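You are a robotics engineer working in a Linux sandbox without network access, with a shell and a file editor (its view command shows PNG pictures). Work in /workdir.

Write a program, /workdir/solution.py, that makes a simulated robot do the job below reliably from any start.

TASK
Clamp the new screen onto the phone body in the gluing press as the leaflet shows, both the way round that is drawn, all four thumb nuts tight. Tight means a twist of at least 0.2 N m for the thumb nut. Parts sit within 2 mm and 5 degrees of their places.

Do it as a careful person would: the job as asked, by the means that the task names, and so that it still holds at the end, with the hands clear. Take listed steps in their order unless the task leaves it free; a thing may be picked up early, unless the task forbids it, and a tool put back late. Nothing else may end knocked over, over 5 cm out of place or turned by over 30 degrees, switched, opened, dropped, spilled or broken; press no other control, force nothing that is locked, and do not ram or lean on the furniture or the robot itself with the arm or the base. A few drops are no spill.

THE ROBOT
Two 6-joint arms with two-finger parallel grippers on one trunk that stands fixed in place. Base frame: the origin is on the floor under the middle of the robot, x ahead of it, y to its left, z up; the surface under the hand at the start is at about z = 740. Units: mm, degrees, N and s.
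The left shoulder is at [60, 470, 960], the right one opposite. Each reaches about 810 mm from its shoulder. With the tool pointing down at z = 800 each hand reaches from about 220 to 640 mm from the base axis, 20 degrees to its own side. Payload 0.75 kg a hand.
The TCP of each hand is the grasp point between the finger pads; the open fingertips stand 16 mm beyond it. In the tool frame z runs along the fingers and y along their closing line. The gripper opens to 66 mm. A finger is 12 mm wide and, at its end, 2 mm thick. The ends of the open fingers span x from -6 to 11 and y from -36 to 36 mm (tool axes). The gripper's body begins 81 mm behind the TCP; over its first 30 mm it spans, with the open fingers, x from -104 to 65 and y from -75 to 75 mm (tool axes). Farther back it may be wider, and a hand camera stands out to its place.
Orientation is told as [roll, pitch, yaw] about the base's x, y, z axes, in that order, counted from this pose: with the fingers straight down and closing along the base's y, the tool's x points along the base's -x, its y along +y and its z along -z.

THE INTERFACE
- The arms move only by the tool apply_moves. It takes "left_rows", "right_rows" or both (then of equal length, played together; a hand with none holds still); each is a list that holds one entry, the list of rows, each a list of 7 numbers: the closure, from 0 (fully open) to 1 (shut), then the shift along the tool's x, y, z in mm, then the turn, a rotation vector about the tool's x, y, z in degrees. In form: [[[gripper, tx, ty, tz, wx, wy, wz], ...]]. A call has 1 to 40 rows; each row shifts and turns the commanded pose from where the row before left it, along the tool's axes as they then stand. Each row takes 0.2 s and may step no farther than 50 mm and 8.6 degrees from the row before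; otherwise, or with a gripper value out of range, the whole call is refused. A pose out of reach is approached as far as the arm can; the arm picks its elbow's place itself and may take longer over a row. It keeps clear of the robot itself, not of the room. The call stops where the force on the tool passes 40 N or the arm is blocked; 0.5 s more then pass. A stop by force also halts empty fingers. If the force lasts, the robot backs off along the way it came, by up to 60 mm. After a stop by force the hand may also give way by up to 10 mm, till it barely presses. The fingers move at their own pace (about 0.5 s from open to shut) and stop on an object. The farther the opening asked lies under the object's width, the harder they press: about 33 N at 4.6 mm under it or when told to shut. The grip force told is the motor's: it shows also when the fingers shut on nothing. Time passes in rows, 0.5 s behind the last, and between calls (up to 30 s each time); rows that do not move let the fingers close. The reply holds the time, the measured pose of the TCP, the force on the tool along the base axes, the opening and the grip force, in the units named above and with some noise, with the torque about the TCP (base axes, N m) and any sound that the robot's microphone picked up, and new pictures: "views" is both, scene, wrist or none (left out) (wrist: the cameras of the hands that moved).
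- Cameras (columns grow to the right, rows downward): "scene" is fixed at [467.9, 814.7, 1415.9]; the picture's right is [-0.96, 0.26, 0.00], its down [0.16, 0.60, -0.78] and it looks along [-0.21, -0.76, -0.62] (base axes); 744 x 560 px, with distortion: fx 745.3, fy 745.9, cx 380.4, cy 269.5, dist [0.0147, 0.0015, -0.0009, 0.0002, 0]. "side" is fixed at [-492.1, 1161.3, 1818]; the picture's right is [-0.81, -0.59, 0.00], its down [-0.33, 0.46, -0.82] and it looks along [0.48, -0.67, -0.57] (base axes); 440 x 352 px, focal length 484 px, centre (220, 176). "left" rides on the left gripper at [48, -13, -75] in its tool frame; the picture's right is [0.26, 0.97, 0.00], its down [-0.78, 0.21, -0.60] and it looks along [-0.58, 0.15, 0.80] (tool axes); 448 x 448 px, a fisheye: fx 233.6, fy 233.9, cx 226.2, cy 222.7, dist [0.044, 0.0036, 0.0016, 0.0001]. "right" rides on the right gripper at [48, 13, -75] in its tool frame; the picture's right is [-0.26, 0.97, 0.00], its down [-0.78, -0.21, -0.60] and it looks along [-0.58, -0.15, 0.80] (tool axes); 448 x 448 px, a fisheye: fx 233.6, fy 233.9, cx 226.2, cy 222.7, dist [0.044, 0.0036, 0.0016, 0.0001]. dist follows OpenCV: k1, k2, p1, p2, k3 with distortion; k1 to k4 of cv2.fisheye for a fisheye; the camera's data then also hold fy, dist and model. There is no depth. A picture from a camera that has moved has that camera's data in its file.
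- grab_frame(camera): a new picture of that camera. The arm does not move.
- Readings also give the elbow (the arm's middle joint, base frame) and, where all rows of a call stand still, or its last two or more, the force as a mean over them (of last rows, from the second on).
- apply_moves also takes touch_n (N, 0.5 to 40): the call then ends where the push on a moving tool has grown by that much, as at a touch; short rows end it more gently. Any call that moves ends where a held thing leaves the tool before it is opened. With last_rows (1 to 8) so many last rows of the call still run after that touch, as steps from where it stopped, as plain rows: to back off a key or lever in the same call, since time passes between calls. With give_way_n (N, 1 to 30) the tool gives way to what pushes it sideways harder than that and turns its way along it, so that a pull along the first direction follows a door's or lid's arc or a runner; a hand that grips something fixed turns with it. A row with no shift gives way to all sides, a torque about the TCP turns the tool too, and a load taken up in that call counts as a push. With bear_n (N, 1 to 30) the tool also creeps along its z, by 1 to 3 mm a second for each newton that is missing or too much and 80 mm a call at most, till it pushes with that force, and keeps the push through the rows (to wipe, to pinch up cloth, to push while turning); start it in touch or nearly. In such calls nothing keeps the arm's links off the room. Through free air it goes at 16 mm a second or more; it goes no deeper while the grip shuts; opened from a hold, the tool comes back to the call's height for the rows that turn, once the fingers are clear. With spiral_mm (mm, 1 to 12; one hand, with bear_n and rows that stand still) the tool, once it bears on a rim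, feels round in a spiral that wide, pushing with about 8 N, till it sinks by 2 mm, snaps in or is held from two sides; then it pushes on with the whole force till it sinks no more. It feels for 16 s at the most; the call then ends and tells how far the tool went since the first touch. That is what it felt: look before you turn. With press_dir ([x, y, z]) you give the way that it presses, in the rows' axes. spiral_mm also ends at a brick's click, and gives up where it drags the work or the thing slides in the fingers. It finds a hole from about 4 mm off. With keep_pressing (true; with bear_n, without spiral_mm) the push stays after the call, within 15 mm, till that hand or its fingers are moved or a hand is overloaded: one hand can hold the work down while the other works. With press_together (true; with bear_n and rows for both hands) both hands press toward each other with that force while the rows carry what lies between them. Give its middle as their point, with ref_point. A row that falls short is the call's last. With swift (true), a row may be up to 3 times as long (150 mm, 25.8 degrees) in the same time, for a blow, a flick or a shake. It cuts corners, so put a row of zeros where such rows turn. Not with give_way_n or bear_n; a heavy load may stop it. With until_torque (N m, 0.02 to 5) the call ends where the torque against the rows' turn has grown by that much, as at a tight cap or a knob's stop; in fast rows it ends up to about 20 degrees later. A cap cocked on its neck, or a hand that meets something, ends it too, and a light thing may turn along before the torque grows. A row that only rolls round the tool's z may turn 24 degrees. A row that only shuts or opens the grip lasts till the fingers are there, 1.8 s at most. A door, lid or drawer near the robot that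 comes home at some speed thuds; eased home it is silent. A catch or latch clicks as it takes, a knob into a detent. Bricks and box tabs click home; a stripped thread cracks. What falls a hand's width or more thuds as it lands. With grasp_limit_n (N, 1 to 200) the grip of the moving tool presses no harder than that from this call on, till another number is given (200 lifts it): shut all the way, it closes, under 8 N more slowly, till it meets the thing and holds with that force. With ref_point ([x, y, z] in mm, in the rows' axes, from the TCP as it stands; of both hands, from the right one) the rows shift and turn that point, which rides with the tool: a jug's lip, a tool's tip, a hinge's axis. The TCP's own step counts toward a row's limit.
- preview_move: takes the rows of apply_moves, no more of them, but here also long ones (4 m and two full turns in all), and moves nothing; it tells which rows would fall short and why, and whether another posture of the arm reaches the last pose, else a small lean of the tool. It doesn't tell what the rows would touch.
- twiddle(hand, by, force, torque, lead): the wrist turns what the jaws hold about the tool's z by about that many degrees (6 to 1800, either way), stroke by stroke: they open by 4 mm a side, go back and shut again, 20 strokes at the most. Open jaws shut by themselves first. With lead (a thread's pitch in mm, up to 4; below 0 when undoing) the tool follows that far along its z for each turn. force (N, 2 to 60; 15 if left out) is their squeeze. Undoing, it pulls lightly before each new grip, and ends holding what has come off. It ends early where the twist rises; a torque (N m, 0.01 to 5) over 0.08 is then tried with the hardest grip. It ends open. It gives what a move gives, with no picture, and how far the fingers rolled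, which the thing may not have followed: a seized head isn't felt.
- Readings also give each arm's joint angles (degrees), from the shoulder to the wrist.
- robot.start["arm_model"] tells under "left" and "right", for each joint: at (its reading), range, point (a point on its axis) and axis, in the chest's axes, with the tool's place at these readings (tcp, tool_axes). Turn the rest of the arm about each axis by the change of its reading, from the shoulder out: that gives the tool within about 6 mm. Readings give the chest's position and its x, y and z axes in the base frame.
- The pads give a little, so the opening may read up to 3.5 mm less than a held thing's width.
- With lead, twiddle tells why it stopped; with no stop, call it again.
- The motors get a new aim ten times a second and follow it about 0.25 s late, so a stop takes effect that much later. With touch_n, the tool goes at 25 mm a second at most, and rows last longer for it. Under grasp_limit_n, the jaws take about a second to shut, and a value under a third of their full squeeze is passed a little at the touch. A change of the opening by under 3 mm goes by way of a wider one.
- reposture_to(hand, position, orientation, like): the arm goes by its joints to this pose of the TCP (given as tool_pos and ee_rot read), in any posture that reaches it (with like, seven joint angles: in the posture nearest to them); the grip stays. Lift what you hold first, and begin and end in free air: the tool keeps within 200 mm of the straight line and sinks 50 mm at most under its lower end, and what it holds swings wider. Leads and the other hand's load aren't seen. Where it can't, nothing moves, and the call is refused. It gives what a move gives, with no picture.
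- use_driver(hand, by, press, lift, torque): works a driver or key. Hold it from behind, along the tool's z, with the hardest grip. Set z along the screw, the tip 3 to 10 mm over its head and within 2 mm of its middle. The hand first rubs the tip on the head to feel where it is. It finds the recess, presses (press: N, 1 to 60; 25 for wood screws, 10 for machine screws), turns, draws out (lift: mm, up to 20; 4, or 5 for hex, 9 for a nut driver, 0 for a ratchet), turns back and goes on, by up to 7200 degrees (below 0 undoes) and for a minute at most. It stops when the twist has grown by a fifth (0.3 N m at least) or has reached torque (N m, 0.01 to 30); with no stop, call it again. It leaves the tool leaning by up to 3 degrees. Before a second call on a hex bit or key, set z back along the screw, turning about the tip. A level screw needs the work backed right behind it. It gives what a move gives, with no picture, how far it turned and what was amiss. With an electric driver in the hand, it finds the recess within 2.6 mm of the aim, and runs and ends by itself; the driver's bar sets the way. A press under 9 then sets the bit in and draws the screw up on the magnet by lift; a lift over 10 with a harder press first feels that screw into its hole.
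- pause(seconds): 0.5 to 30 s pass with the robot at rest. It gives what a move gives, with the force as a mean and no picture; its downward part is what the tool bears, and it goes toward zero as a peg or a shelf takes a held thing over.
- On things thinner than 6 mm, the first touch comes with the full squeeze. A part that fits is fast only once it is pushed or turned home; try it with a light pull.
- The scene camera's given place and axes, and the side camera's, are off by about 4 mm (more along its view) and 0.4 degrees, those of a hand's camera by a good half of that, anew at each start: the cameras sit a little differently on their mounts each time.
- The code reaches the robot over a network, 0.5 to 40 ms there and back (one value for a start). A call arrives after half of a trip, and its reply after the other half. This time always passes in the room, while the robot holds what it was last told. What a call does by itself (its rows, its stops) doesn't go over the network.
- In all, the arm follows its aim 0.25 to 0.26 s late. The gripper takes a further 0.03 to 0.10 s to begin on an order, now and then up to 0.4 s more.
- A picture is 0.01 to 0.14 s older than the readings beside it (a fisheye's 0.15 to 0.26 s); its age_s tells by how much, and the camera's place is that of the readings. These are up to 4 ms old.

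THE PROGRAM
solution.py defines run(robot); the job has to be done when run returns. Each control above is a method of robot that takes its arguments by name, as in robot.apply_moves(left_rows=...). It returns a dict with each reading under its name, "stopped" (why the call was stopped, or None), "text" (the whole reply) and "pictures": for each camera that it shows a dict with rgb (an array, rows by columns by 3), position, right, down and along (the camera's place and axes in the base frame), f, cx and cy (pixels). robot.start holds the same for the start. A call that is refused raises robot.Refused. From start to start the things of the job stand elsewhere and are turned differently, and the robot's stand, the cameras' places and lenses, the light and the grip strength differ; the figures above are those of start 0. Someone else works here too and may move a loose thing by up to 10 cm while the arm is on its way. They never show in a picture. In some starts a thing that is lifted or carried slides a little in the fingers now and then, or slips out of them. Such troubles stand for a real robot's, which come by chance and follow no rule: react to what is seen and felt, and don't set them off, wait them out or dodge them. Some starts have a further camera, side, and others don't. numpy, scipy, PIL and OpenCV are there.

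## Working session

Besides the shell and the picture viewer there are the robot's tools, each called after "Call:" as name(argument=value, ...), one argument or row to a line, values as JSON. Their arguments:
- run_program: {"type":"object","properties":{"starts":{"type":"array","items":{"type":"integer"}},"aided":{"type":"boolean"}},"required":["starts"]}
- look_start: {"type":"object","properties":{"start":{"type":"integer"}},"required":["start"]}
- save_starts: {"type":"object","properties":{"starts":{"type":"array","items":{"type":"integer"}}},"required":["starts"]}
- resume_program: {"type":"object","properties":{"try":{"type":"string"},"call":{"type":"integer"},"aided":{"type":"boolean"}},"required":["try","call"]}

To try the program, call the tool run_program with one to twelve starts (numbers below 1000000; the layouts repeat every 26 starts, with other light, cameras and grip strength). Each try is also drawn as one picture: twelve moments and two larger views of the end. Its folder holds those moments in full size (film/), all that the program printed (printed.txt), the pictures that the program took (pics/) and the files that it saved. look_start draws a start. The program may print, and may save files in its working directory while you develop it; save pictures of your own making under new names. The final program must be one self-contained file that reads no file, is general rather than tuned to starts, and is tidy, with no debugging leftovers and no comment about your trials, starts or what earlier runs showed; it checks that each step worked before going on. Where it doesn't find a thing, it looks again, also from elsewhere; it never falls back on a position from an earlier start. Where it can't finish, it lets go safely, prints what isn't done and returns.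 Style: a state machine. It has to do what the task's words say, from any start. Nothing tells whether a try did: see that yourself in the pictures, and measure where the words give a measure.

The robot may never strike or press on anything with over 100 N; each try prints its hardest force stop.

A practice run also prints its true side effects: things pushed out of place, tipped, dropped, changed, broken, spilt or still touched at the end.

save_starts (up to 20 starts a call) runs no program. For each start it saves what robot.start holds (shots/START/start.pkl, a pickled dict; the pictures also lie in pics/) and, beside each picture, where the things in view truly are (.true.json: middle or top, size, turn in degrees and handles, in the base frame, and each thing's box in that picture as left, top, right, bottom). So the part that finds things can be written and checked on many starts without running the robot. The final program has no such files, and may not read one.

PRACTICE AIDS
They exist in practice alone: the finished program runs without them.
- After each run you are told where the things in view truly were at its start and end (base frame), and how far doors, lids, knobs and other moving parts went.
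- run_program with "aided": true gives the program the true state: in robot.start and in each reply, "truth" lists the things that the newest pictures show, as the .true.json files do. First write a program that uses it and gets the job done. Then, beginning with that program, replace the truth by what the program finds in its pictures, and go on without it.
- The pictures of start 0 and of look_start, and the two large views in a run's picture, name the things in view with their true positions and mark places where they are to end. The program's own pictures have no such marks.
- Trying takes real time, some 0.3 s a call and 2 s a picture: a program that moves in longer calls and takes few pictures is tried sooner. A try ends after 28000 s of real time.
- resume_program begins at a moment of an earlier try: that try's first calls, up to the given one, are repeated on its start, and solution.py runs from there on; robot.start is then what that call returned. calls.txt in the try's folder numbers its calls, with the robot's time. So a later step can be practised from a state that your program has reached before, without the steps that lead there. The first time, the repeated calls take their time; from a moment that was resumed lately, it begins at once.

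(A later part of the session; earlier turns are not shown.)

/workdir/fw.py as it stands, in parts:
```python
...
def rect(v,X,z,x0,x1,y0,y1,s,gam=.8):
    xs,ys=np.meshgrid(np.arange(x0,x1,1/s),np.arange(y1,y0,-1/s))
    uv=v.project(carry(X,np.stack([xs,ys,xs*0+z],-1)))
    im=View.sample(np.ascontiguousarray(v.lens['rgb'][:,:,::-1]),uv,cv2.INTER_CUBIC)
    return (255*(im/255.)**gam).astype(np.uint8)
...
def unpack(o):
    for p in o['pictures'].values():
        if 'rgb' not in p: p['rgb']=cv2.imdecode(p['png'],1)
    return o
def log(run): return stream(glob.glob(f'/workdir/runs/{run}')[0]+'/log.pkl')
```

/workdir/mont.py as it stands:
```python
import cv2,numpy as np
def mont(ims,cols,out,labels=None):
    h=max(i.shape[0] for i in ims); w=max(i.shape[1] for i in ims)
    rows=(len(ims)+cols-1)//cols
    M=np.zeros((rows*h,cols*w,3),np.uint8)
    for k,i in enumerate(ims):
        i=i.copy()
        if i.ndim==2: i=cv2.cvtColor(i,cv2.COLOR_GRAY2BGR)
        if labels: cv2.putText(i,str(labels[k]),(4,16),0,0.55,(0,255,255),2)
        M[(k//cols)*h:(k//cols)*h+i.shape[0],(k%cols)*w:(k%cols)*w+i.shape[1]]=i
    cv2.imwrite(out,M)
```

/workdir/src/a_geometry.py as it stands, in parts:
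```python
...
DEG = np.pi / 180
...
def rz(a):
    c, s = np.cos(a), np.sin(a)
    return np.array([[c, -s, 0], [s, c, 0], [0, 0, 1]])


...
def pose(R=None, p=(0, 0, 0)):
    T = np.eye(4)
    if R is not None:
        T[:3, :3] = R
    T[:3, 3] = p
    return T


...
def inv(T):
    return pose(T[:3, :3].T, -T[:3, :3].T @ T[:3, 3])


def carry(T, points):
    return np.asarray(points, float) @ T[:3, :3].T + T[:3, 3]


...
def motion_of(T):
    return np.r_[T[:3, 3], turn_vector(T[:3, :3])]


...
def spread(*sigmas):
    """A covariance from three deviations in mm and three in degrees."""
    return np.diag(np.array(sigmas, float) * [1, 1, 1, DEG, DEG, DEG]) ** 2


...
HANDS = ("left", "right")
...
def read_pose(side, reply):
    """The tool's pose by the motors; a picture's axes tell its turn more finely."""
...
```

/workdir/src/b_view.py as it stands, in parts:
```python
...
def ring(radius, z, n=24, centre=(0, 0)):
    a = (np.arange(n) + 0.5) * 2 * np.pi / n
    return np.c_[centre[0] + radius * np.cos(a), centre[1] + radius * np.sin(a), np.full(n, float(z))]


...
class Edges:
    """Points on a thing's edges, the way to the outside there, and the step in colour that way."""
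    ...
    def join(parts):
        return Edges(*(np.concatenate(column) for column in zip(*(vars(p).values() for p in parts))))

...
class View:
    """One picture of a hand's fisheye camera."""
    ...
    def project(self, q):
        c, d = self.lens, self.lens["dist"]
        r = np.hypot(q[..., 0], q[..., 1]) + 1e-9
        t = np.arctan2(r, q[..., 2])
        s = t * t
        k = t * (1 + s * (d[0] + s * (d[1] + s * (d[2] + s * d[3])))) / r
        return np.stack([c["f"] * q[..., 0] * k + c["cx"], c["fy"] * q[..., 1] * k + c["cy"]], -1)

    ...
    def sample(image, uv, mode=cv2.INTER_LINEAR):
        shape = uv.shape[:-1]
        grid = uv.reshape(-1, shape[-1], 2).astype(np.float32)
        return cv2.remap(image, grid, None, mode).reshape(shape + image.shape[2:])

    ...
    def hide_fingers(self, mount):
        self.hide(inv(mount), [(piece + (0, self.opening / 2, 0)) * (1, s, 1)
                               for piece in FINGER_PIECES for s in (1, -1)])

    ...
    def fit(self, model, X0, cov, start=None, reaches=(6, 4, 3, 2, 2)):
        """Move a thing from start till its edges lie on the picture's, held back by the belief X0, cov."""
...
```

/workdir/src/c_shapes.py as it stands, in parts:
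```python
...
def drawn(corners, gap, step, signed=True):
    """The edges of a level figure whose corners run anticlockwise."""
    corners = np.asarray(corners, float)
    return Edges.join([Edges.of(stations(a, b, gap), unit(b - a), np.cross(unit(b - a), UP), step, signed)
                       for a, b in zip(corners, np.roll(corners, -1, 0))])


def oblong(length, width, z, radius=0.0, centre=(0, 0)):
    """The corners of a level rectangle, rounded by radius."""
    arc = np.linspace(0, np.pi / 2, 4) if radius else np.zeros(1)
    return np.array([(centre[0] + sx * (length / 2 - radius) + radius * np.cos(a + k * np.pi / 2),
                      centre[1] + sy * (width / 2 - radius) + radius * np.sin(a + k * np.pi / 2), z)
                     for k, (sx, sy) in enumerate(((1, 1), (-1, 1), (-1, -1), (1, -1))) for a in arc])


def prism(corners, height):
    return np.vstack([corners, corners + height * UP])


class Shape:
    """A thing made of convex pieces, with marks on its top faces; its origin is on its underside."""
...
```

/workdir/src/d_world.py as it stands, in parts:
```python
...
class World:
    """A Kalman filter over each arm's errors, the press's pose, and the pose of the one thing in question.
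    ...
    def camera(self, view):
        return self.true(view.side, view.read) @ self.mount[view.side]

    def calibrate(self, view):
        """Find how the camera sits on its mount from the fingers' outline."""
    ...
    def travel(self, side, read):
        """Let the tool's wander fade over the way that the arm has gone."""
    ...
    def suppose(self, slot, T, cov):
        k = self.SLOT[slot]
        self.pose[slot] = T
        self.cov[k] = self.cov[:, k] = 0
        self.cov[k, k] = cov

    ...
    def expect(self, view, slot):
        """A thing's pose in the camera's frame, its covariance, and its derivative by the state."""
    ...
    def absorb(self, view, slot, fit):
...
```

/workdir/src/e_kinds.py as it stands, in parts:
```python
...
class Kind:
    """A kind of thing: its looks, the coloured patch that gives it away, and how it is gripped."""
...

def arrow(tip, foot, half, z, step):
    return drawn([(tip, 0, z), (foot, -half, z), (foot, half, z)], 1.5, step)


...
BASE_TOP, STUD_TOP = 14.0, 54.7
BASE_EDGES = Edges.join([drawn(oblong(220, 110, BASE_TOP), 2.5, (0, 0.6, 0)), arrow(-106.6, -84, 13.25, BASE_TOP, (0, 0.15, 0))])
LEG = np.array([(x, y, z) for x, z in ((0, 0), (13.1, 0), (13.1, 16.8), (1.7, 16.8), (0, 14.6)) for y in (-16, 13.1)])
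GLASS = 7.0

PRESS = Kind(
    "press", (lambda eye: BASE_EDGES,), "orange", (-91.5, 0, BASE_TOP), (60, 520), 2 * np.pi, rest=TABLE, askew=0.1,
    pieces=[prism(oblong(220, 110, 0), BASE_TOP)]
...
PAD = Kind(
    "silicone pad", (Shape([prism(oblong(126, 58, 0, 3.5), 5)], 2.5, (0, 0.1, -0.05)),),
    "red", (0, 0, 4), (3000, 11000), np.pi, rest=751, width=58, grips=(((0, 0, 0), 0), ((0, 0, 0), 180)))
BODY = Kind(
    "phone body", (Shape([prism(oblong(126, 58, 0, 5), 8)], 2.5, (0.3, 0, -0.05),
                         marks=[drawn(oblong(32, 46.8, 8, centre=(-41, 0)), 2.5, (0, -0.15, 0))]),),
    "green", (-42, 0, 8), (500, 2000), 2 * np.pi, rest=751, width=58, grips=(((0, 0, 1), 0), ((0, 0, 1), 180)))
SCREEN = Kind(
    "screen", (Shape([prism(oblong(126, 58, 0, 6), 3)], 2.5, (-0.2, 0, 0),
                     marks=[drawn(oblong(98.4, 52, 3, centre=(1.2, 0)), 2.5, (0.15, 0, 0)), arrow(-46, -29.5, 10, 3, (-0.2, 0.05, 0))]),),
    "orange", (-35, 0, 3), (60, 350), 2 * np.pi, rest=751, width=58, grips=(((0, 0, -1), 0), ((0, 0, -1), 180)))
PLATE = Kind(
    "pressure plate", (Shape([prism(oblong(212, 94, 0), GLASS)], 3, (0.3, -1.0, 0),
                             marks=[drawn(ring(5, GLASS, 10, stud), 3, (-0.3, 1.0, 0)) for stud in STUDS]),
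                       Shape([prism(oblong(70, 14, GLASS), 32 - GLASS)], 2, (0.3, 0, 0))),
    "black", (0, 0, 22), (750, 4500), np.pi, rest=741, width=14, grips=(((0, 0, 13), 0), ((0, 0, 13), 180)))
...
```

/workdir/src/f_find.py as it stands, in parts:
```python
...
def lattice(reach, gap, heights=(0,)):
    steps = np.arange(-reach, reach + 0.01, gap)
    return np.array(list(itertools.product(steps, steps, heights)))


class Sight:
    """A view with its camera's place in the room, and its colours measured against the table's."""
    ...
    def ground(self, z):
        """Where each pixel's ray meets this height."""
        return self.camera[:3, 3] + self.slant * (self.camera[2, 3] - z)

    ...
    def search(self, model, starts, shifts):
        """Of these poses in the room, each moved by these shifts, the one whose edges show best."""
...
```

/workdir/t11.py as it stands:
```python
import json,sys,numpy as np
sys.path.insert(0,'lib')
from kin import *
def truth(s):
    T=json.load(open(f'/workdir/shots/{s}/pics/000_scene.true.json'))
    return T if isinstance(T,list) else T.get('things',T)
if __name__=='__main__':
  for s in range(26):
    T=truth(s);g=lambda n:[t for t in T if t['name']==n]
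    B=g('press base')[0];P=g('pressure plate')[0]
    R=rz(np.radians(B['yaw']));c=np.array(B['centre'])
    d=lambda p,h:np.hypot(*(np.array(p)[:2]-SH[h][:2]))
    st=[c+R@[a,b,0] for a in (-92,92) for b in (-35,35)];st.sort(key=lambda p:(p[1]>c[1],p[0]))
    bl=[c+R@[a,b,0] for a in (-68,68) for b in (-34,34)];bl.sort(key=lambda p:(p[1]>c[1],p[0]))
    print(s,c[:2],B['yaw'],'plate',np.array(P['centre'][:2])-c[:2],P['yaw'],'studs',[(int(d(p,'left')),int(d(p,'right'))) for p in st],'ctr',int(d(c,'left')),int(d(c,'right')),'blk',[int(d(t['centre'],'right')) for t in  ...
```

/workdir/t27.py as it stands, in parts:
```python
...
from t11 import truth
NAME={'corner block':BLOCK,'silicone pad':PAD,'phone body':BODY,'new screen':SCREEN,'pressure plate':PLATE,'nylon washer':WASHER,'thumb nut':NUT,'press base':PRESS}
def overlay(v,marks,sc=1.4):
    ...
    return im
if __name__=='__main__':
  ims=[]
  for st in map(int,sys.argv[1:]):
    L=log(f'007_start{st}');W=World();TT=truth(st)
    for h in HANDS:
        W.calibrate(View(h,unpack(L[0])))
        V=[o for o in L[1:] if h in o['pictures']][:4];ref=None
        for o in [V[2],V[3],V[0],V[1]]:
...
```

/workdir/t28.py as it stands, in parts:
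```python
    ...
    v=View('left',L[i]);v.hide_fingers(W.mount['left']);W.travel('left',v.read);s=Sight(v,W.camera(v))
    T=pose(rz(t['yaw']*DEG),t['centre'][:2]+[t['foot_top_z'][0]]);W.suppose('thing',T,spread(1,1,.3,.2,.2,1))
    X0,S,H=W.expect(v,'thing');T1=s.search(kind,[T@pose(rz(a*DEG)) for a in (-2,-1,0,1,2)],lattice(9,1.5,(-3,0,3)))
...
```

View /workdir/v/a.png

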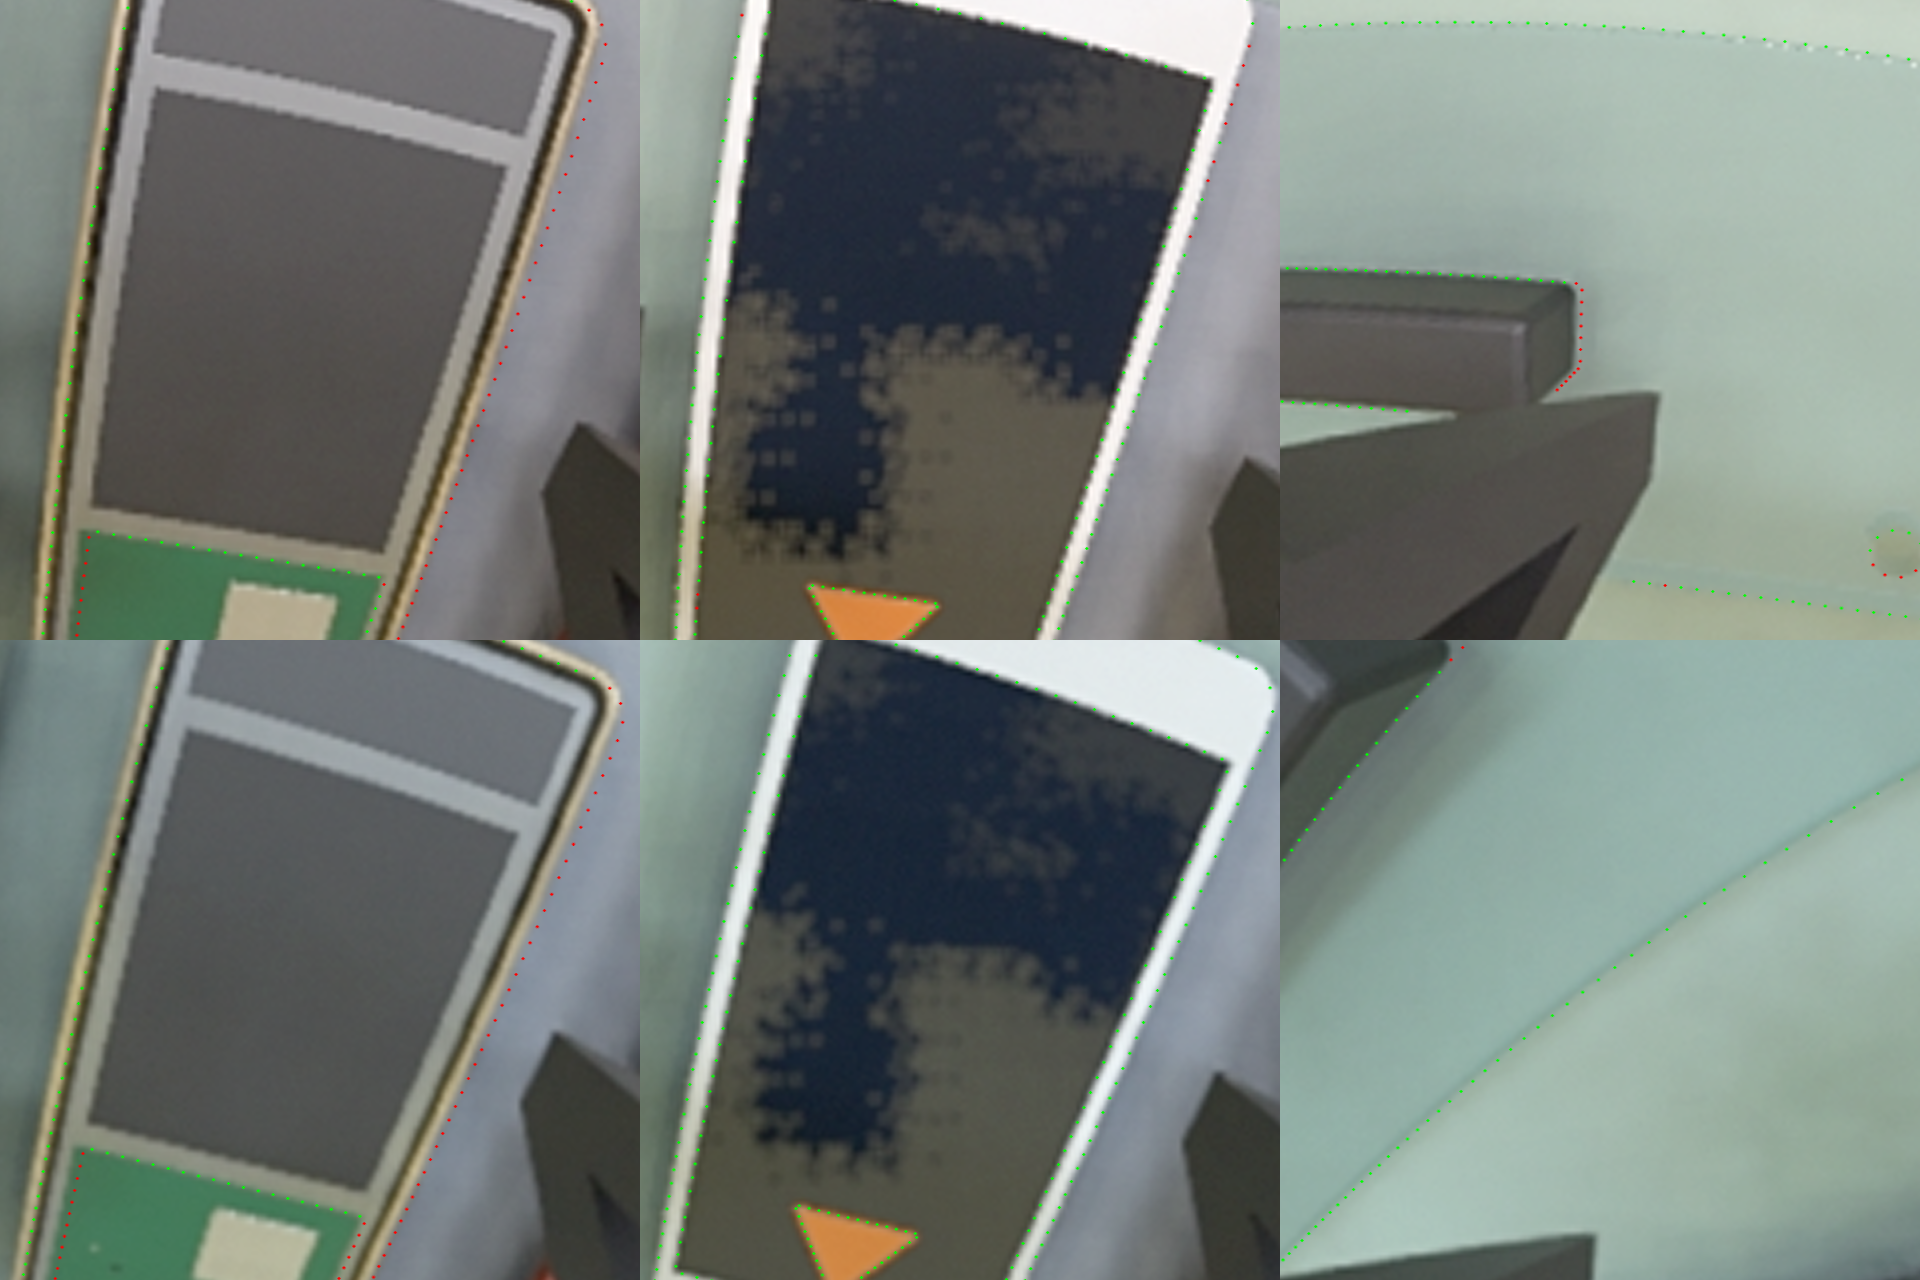

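```bash
cd /workdir; python - <<'E'
import re
s=open('src/e_kinds.py').read()
a=s.index('BODY = Kind(');b=s.index('SCREEN = Kind(')
s=s[:a]+'''BODY = Kind(
    "phone body", (painted(drawn(oblong(126, 58, 8, 5), 2.5, (0, 0.04, -0.12)),
                           drawn(oblong(32, 46.8, 8, centre=(-41, 0)), 2.5, (0, -0.15, 0)),
                           drawn(oblong(60, 45, 8, centre=(9, 0)), 2.5, (0.4, 0, 0)),
                           drawn(oblong(14, 45, 8, centre=(50, 0)), 2.5, (0.4, 0, 0))),),
    "green", (-42, 0, 8), (500, 2000), 2 * np.pi, rest=751, width=58, grips=(((0, 0, 1), 0), ((0, 0, 1), 180)),
    pieces=[prism(oblong(126, 58, 0, 5), 8)])
'''+s[b:]
s=s.replace('''def arrow(''','''def painted(*figures):
    """Edges that look the same from wherever they are seen."""
    edges = Edges.join(figures)
    return lambda eye: edges


def arrow(''')
s=s.replace('''BASE_EDGES = Edges.join([drawn(oblong(220, 110, BASE_TOP), 2.5, (0, 0.6, 0)), arrow(-106.6, -84, 13.25, BASE_TOP, (0, 0.15, 0))])
''','')
s=s.replace('''"press", (lambda eye: BASE_EDGES,), "orange"''','''"press", (painted(drawn(oblong(220, 110, BASE_TOP), 2.5, (0, 0.6, 0)), arrow(-106.6, -84, 13.25, BASE_TOP, (0, 0.15, 0))),),
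    "orange"''')
s=s.replace('oblong(70, 14, GLASS)','oblong(67, 14, GLASS)')
open('src/e_kinds.py','w').write(s)
E
cat > t29.py <<'E'
exec(open('t27.py').read().split("if __name__")[0])
def residuals(v,f,res):
    uv,ok,miss,e,n,tg,fd=v.debug;k=((v.project(carry(f.X,e.point+.1*e.outward))-uv)*n).sum(1)*10
    for p,o,m,kk,a in zip(e.point,e.outward,miss,k,fd&(abs(miss)<1.9)):
        j=np.abs(o[:2]).argmax()
        if np.abs(o[1-j])<.05 and kk>.3: res.setdefault(('xy'[j],round(p[j],1),round(p[2],1)),[]).append(np.sign(o[j])*m/kk if a else np.nan)
def report(res):
    for k,v in sorted(res.items()):
        if len(v)>25: print('   ',k[0],k[1],'z',k[2],'%.2f'%np.nanmedian(v),'n',len(v),'found %.2f'%np.mean(~np.isnan(v)))
if __name__=='__main__':
 R={}
 for st in (2,4,9,14,22,24):
  L=log(f'007_start{st}');W=World();TT=truth(st);h='left'
  W.calibrate(View(h,unpack(L[0])));V=[o for o in L[1:] if h in o['pictures']];ref=None
  B=[t for t in TT if t['name']=='press base'][0];W.suppose('press',pose(rz(B['yaw']*DEG),B['centre'][:2]+[740]),spread(.4,.4,.2,.1,.1,.3))
  for o in [V[2],V[1],V[3],V[0],V[4]]:
    v=View(h,unpack(o));v.hide_fingers(W.mount[h]);W.travel(h,v.read)
    for name in ('press base','phone body','new screen','pressure plate','silicone pad'):
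      t=[t for t in TT if t['name']==name][0];kind=NAME[name];s=Sight(v,W.camera(v),ref);ref=s.table_colour
      T=pose(rz(t['yaw']*DEG),t['centre'][:2]+[t['foot_top_z'][0]]);W.suppose('thing',T,spread(.5,.5,.3,.2,.2,.5))
      X0,S,H=W.expect(v,'thing')
      if v.sample(v.free,v.project(X0[None,:3,3]),0)[0]==0: continue
      T1=s.search(kind,[T@pose(rz(a*DEG)) for a in (-4,-2,0,2,4)],lattice(20,2,(-8,-4,0,4,8)) if o is V[2] else lattice(8,2,(-3,0,3)))
      f=v.fit(kind,X0,S,inv(s.camera)@T1,reaches=(4,3,2,2))
      if f.share>.7:
        W.absorb(v,'thing',f);residuals(v,f,R.setdefault(name,{}))
      else: print(st,name,'%.2f'%f.share)
 for k in R: print(k);report(R[k])
E
python t29.py
```

```text
2 phone body 0.52
2 phone body 0.69Traceback (most recent call last):
  File "/workdir/t29.py", line 17, in <module>
    v=View(h,unpack(o));v.hide_fingers(W.mount[h]);W.travel(h,v.read)
  File "/workdir/src/b_view.py", line 67, in __init__
    self.read = read_pose(side, reply)
                ~~~~~~~~~^^^^^^^^^^^^^
  File "/workdir/src/a_geometry.py", line 175, in read_pose
    R = Rotation.from_euler("xyz", reply[side + "_ee_rot"], degrees=True).as_matrix() @ DOWN
                                   ~~~~~^^^^^^^^^^^^^^^^^^
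KeyError: 'left_ee_rot'
```

```bash
cd /workdir; python - <<'E'
exec(open('fw.py').read())
for st in (2,14):
  L=log(f'007_start{st}')
  for o in L:
    for h in HANDS:
      if h in o['pictures'] and h+'_tool_pos' in o:
        p=o['pictures'][h];T=read_pose(h,o);print(h,carry(inv(T),p['position']),p['age_s'],end='; ')
  print(o['call'],p['position'])
  print([ (o['text'],o['taken']) for o in L if o['call'][0]=='grab_frame'][0])
E
```

```text
left [ 47.95 -13.81 -74.75] 0.201; right [ 47.35  13.63 -75.  ] 0.186; right [ 47.27  13.22 -75.51] 0.174; right [ 47.32  13.32 -75.16] 0.182; right [ 47.4   13.15 -75.43] 0.157; right [ 47.46  13.31 -75.21] 0.164; left [ 47.89 -14.02 -74.71] 0.174; left [ 47.93 -14.08 -75.11] 0.182; left [ 47.65 -13.75 -75.16] 0.171; left [ 47.64 -13.8  -74.75] 0.192; ('apply_moves', {'left_rows': [[[0.0, 4.946646139172628, 9.625914767768592, -13.715016226383227, 0.3949298824448719, -0.5012803493461065, 0.104083630520433], [0.0, 11.663258367920946, 14.87250289036416, -11.674769761855487, 0.013973295384452432, -0.05809001882825589, 0.3086372863605666], [0.0, 15.283127089134894, 19.286544146152778, -15.229892278775765, 0.016094355063756505, -0.07680754666384829, 0.34118987648672644], [0.0, 17.759169983074003, 22.158333693699177, -17.618910513676155, 0.015323912843997667, -0.09039013773814832, 0.29257838954415544], [0.0, 21.22537331678626, 25.072195765686217, -18.850116162105564, -0.42828193279890187, 0.5286493653256916, 0.1655707925547168], [0.0, 19.315695506661655, 23.557547226020887, -18.479299840513363, 0.021194817540399837, -0.09121755817243087, -0.022747937341181364], [0.0, 17.763564163144792, 22.541986434417197, -17.35692934275994, -0.12225553254528759, -0.17493017529264626, -0.15553379854161284], [0.0, 15.56077499213933, 19.168112837969943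, -15.03658584614982, 0.00714500173193494, -0.07406546131334499, -0.42067463397777877], [0.0, 11.826348186151165, 14.784128124118922, -11.560936267271472, 0.003167619773855108, -0.057099417357342384, -0.48578585546555714], [0.0, 6.971767378115828, 8.865798358219479, -6.901140781032723, 0.0008657045642069776, -0.03408799152601231, -0.3685962162353937], [0.0, 5.684341886080802e-14, 0.0, 0.0, 1.2442103103798738e-17, -4.9740625677761285e-17, -5.352104241207324e-17]]], 'views': 'none'}) [272.   69.7 988.6]
('taken', '')
left [ 46.87 -14.16 -75.17] 0.18; right [ 47.65  13.04 -75.35] 0.196; right [ 47.91  13.29 -75.52] 0.191; right [ 47.73  13.07 -75.36] 0.18; right [ 47.65  12.81 -75.33] 0.182; right [ 48.08  13.13 -75.25] 0.192; left [ 46.93 -13.68 -74.94] 0.172; left [ 46.66 -13.81 -74.73] 0.184; left [ 46.71 -13.89 -74.92] 0.173; left [ 46.74 -14.13 -75.19] 0.186; ('apply_moves', {'left_rows': [[[0.0, 4.967056380499173, 8.31153170792632, -14.490955748686588, 0.5758112603751764, -0.7128219305704852, 0.08337116312106381], [0.0, 11.628957525195062, 14.958899661125969, -11.654947703994594, -0.010887404936140918, -0.02457841077933074, 0.3266530919079854], [0.0, 15.252701228610874, 19.399679462909944, -15.185714513894027, -0.016147607896392812, -0.03300726990587832, 0.36391315786676803], [0.0, 17.745410488052016, 22.29010836703665, -17.540392984757318, -0.02178087406453649, -0.03964944379592036, 0.3181161466034124], [0.0, 20.90589922671802, 24.98558936983838, -18.730875303267794, -0.4022606485560826, 0.48799607386478216, 0.19238259469659252], [0.0, 19.317546575679955, 23.68616400673517, -18.38682263724195, -0.020550892585032687, -0.038322769797392506, 0.0037952895928697857], [0.0, 18.095939737040396, 22.18038265140501, -17.2351819857073, -0.022906827138130203, -0.03740210290156961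, -0.21126041764963033], [0.0, 15.59085560265595, 19.247156266458035, -14.926932852660684, -0.023224545797975456, -0.03370203533686281, -0.39313280397708966], [0.0, 11.861453309476076, 14.843527447509132, -11.460363506873932, -0.020342172474050176, -0.026804219975278112, -0.464013549372082], [0.0, 6.998002310738116, 8.900935052095804, -6.833842637812722, -0.013318366064168141, -0.01640817486683741, -0.35545293587982063], [0.0, 0.0, 0.0, 0.0, 2.5009456009101026e-17, -1.7853985380209146e-19, 8.228584935082544e-18]]], 'views': 'none'}) [271.3  68.5 988.5]
('taken', '')
```

```bash
cd /workdir; python - <<'E'
exec(open('fw.py').read())
for st in (2,14,22):
  L=log(f'007_start{st}');D={h:[] for h in HANDS}
  for o in L:
    for h in HANDS:
      if h in o['pictures'] and h+'_tool_pos' in o:
        T=read_pose(h,o);T2=read_pose(h,dict(o,pictures={}));D[h].append(motion_of(inv(T2)@T)[3:]/DEG)
  for h in HANDS: print(st,h,np.mean(D[h],0),np.std(D[h],0))
E
sed -i 's/for o in L\[1:\] if h in o\[.pictures.\]\]/for o in L[1:] if h in o["pictures"] and "clock" in o]/; s/V\[0\],V\[4\]/V[0]/' t29.py; python t29.py
```

```text
2 left [-0.08 -0.01 -0.05] [0.03 0.04 0.03]
2 right [-0.06 -0.01 -0.02] [0.03 0.03 0.02]
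14 left [-0.   -0.    0.09] [0.03 0.03 0.03]
14 right [ 0.01 -0.02  0.13] [0.03 0.02 0.03]
22 left [-0.   -0.09 -0.09] [0.02 0.02 0.04]
22 right [ 0.01 -0.08 -0.08] [0.02 0.03 0.04]
2 phone body 0.52
2 phone body 0.69
4 phone body 0.67
9 phone body 0.61
9 phone body 0.57
14 phone body 0.60
14 phone body 0.65
14 phone body 0.70
22 phone body 0.69
24 phone body 0.56
press base
    x -110.0 z 14.0 -0.04 n 681 found 0.91
    x -84.0 z 14.0 0.13 n 319 found 0.93
    x 110.0 z 14.0 -0.00 n 394 found 0.88
    y -55.0 z 14.0 -0.02 n 1228 found 0.99
    y 55.0 z 14.0 -0.05 n 1282 found 0.91
new screen
    x -63.0 z 3.0 0.13 n 319 found 1.00
    x -48.0 z 3.0 0.03 n 372 found 1.00
    x -29.5 z 3.0 0.06 n 238 found 1.00
    x 50.4 z 3.0 -0.11 n 294 found 1.00
    x 63.0 z 0.0 0.01 n 126 found 1.00
    x 63.0 z 3.0 0.07 n 126 found 1.00
    y -29.0 z 0.0 -0.12 n 127 found 1.00
    y -29.0 z 3.0 -0.21 n 582 found 0.99
    y -26.0 z 3.0 0.37 n 591 found 1.00
    y 26.0 z 3.0 0.13 n 648 found 1.00
    y 29.0 z 0.0 -0.32 n 651 found 1.00
    y 29.0 z 3.0 0.00 n 125 found 1.00
pressure plate
    x -106.0 z 0.0 0.05 n 99 found 0.92
    x -106.0 z 7.0 -0.02 n 350 found 1.00
    x -96.8 z 7.0 0.27 n 29 found 0.45
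    x -87.2 z 7.0 -0.17 n 29 found 0.76
    x -33.5 z 7.0 -0.22 n 36 found 1.00
    x -33.5 z 32.0 -1.00 n 59 found 1.00
    x 33.5 z 7.0 0.13 n 28 found 1.00
    x 33.5 z 32.0 0.43 n 63 found 1.00
    x 106.0 z 0.0 -0.19 n 53 found 1.00
    x 106.0 z 7.0 -0.01 n 271 found 1.00
    y -47.0 z 0.0 0.06 n 538 found 1.00
    y -47.0 z 7.0 -0.10 n 354 found 0.92
    y -7.0 z 7.0 -0.20 n 344 found 1.00
    y -7.0 z 32.0 -1.95 n 136 found 1.00
    y 7.0 z 7.0 -0.29 n 68 found 1.00
    y 7.0 z 32.0 -0.02 n 427 found 1.00
    y 47.0 z 7.0 0.18 n 988 found 1.00
phone body
    x -63.0 z 8.0 nan n 151 found 0.00
    x -57.0 z 8.0 0.26 n 151 found 1.00
    x -25.0 z 8.0 -0.32 n 149 found 1.00
    x -21.0 z 8.0 0.10 n 141 found 1.00
    x 39.0 z 8.0 -0.01 n 144 found 1.00
    x 43.0 z 8.0 0.14 n 144 found 1.00
    x 57.0 z 8.0 -0.17 n 144 found 1.00
    x 63.0 z 8.0 1.56 n 152 found 0.26
    y -29.0 z 8.0 -0.32 n 368 found 0.92
    y -23.4 z 8.0 0.35 n 104 found 1.00
    y -22.5 z 8.0 0.33 n 240 found 1.00
    y 22.5 z 8.0 0.00 n 229 found 1.00
    y 23.4 z 8.0 -0.02 n 91 found 1.00
    y 29.0 z 8.0 1.89 n 330 found 0.31
silicone pad
    x -63.0 z 0.0 0.05 n 106 found 0.99
    x -63.0 z 5.0 0.08 n 122 found 1.00
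    x 63.0 z 5.0 -0.08 n 241 found 0.99
    y -29.0 z 0.0 0.16 n 682 found 1.00
    y 29.0 z 5.0 -0.18 n 634 found 0.99/workdir/t29.py:9: RuntimeWarning: All-NaN slice encountered
  if len(v)>25: print('   ',k[0],k[1],'z',k[2],'%.2f'%np.nanmedian(v),'n',len(v),'found %.2f'%np.mean(~np.isnan(v)))
```

```bash
cd /workdir; cat > t30.py <<'E'
exec(open('t27.py').read().split("if __name__")[0])
from scipy.optimize import minimize
ims=[];data=[]
for st in (2,4,9,14,22,24):
  L=log(f'007_start{st}');W=World();TT=truth(st);h='left'
  W.calibrate(View(h,unpack(L[0])));V=[o for o in L[1:] if h in o['pictures'] and 'clock' in o];ref=None
  for o in [V[2],V[1],V[3],V[0]]:
    v=View(h,unpack(o));v.hide_fingers(W.mount[h]);W.travel(h,v.read)
    for name in ('press base','new screen','pressure plate','phone body'):
      t=[t for t in TT if t['name']==name][0];kind=NAME[name];s=Sight(v,W.camera(v),ref);ref=s.table_colour
      T=pose(rz(t['yaw']*DEG),t['centre'][:2]+[t['foot_top_z'][0]]);W.suppose('thing',T,spread(.5,.5,.3,.2,.2,.5))
      X0,S,H=W.expect(v,'thing')
      if v.sample(v.free,v.project(X0[None,:3,3]),0)[0]==0: continue
      T1=s.search(kind,[T@pose(rz(a*DEG)) for a in (-4,-2,0,2,4)],lattice(20,2,(-8,-4,0,4,8)) if o is V[2] else lattice(8,2,(-3,0,3)))
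      f=v.fit(kind,X0,S,inv(s.camera)@T1,reaches=(4,3,2,2))
      if f.share>.7 and kind is not BODY: W.absorb(v,'thing',f)
      if kind is PLATE and f.share>.7: data.append((v,f.X,X0,S))
      if kind is BODY and o is V[1]: ims.append(rect(v,f.X,8,-72,72,-38,38,4.5))
mont(ims,3,'v/a.png')
def plate(p):
    g,hr,l,w,top,bev=p
    return Kind('p',(Shape([prism(oblong(212, 94, 0), g)], 3, (0.3, -1.0, 0), marks=[drawn(ring(hr, g, 10, stud), 3, (-0.3, 1.0, 0)) for stud in STUDS]),
        Shape([np.vstack([prism(oblong(l,w,g),top-g-bev),oblong(l-2*bev,w-2*bev,top)])], 2, (0.3, 0, 0))),'',(),(),0)
def cost(p):
    m=plate(p);c=0
    for v,X,X0,S in data:
        ft=v.fit(m,X0,S+spread(.5,.5,.5,.2,.2,.2),X,reaches=(2,2));ms=v.debug[2];fd=v.debug[6]
        c+=np.mean(np.where(fd,np.minimum(ms**2,1),1))
    return c/len(data)
p=np.array([7,4.5,67,14,32,1.]);r=minimize(cost,p,method='Nelder-Mead',options=dict(maxfev=160,initial_simplex=np.vstack([p,p+.5*np.eye(len(p))])))
print(r.x,cost(p),r.fun)
E
python t30.py
```

```text
[ 8.06  4.64 67.48 14.32 30.76 -0.62] 0.19491576659284937 0.12834489177080013
```

View /workdir/v/a.png

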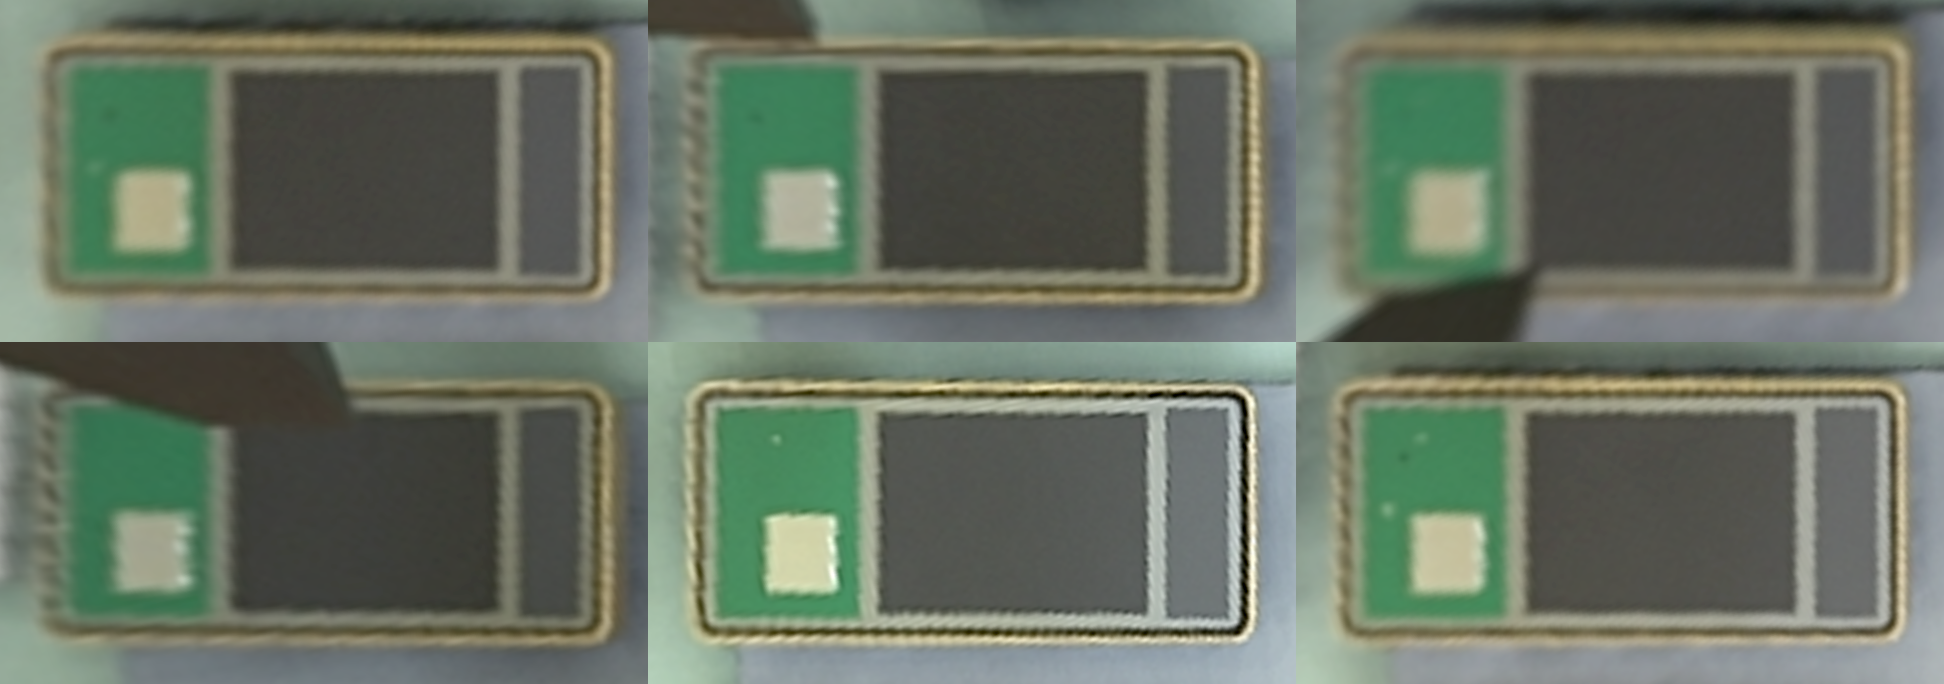

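```bash
cd /workdir; python - <<'E'
s=open('src/e_kinds.py').read()
a=s.index('BODY = Kind(');b=s.index('SCREEN = Kind(')
s=s[:a]+'''BODY = Kind(
    "phone body", (Shape([prism(oblong(126, 58, 0, 5), 8)], 2.5, (0, 0.12, -0.1),
                         marks=[drawn(oblong(31.6, 46.5, 8, centre=(-41, 0)), 2.5, (0, -0.15, 0)),
                                drawn(oblong(60, 44.7, 8, centre=(9, 0)), 2.5, (0.4, 0, 0)),
                                drawn(oblong(13.7, 44.7, 8, centre=(50, 0)), 2.5, (0.4, 0, 0))]),),
    "green", (-42, 0, 8), (500, 2000), 2 * np.pi, rest=751, width=58, grips=(((0, 0, 1), 0), ((0, 0, 1), 180)))
'''+s[b:]
s=s.replace('oblong(67, 14, GLASS), 32 - GLASS','oblong(68, 15, GLASS), 31.5 - GLASS').replace('GLASS = 7.0','GLASS = 8.0').replace('ring(5, GLASS','ring(4.6, GLASS')
s=s.replace('oblong(126, 58, 0, 6), 3)','oblong(126, 57.8, 0, 6), 3)').replace('oblong(98.4, 52, 3','oblong(98.3, 51.8, 3')
open('src/e_kinds.py','w').write(s)
E
cat > t31.py <<'E'
exec(open('t27.py').read().split("if __name__")[0])
ims=[]
for st in (2,4,9,12,14,22,24,30):
  L=log(f'007_start{st}');W=World();h='right'
  W.calibrate(View(h,unpack(L[0])));V=[o for o in L[1:] if h in o['pictures'] and 'clock' in o]
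  v=View(h,unpack(V[2]));v.hide_fingers(W.mount[h]);s=Sight(v,W.camera(v));l,a,b=s.colour
  im=np.dstack([np.clip(x,0,255) for x in (l*1.4,128+a*4,128+b*4)]).astype(np.uint8)
  print(st,s.table_colour)
  g=s.ground(740);B=[t for t in truth(st) if t['name']=='press base'][0]['centre']
  for n,(x,y) in dict(paper=(B[0]+200,B[1]-40),mat=(B[0]-80,B[1]-225),base=(B[0]-10,B[1]-30)).items():
    m=(np.hypot(g[...,0]-x,g[...,1]-y)<(70 if n=='paper' else 25))&s.usable
    if m.any(): print('   ',n,np.percentile(l[m],[30,60,90]),np.percentile(a[m],[20,50,80]),np.percentile(b[m],[20,50,80]))
E
python t31.py
```

```text
2 [47.1  13.51 11.86]
    paper [62.36 63.19 76.78] [-65.6  -54.91 -14.82] [-6.89 -0.09  3.18]
    mat [ 83.65  89.9  129.55] [-13.15  -9.18  -8.57] [-13.58 -12.61  -7.09]
    base [78.61 80.56 82.55] [-15.33 -14.84 -14.42] [3.85 4.75 5.5 ]
4 [57.06 14.71 11.45]
    paper [ 66.83 111.42 131.31] [-28.61 -15.07 -13.47] [-5.67 -4.82  4.78]
    mat [78.26 82.33 85.73] [-9.77 -9.2  -8.84] [-8.92 -7.97 -7.12]
    base [70.75 72.52 74.45] [-15.76 -15.53 -15.08] [8.15 9.09 9.66]
9 [51.34 14.56  9.09]
    paper [62.09 62.09 62.09] [-41.07 -41.07 -41.07] [-1.43 -1.43 -1.43]
    mat [85.52 95.6  99.41] [-8.83 -8.27 -7.89] [-11.08 -10.1   -8.87]
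    base [76.25 79.95 83.46] [-14.01 -13.59 -12.78] [2.21 5.04 6.35]
12 [44.32 14.1  12.21]
    paper [ 69.61 120.44 142.27] [-30.53 -16.95 -14.82] [-6.33 -5.46  2.44]
    mat [82.93 84.28 86.69] [-11.62 -11.14 -10.69] [-9.65 -8.87 -8.23]
    base [70.84 72.06 73.45] [-18.14 -17.52 -17.13] [10.51 11.88 13.64]
14 [47.06 18.84 10.58]
    paper [ 72.07 125.06 144.6 ] [-30.14 -15.33 -13.41] [-5.86 -4.98  4.95]
    mat [75.47 77.85 79.73] [-9.9  -9.37 -8.81] [-8.37 -7.58 -6.64]
    base [72.7  73.98 75.36] [-14.46 -13.97 -13.67] [1.03 1.36 1.86]
22 [57.25 14.47  9.51]
    paper [ 61.14  72.58 115.3 ] [-55.87 -16.27 -11.24] [-4.88 -2.48  6.62]
    mat [ 95.69  99.46 100.9 ] [-9.04 -8.6  -8.33] [-11.45 -10.97 -10.37]
    base [81.53 83.77 86.21] [-14.24 -13.8  -13.3 ] [3.26 5.07 6.41]
24 [74.27 11.53 12.09]
    paper [61.75 62.35 71.12] [-62.27 -56.75 -15.15] [-5.33  3.18  4.8 ]
    mat [ 79.32  91.89 102.95] [-8.67 -7.91 -7.53] [-13.2  -12.36 -10.76]
    base [88.08 90.21 93.8 ] [-12.58 -12.09 -11.68] [-3.67 -1.7  -0.03]
30 [60.33 15.69 12.43]
    paper [ 70.01 111.6  141.04] [-28.38 -14.79 -12.31] [-5.59 -4.76  4.73]
    mat [79.09 83.4  87.09] [-9.8  -9.35 -9.  ] [-8.07 -7.33 -6.6 ]
    base [72.94 74.04 75.61] [-15.28 -14.88 -14.37] [7.09 8.   8.77]
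```

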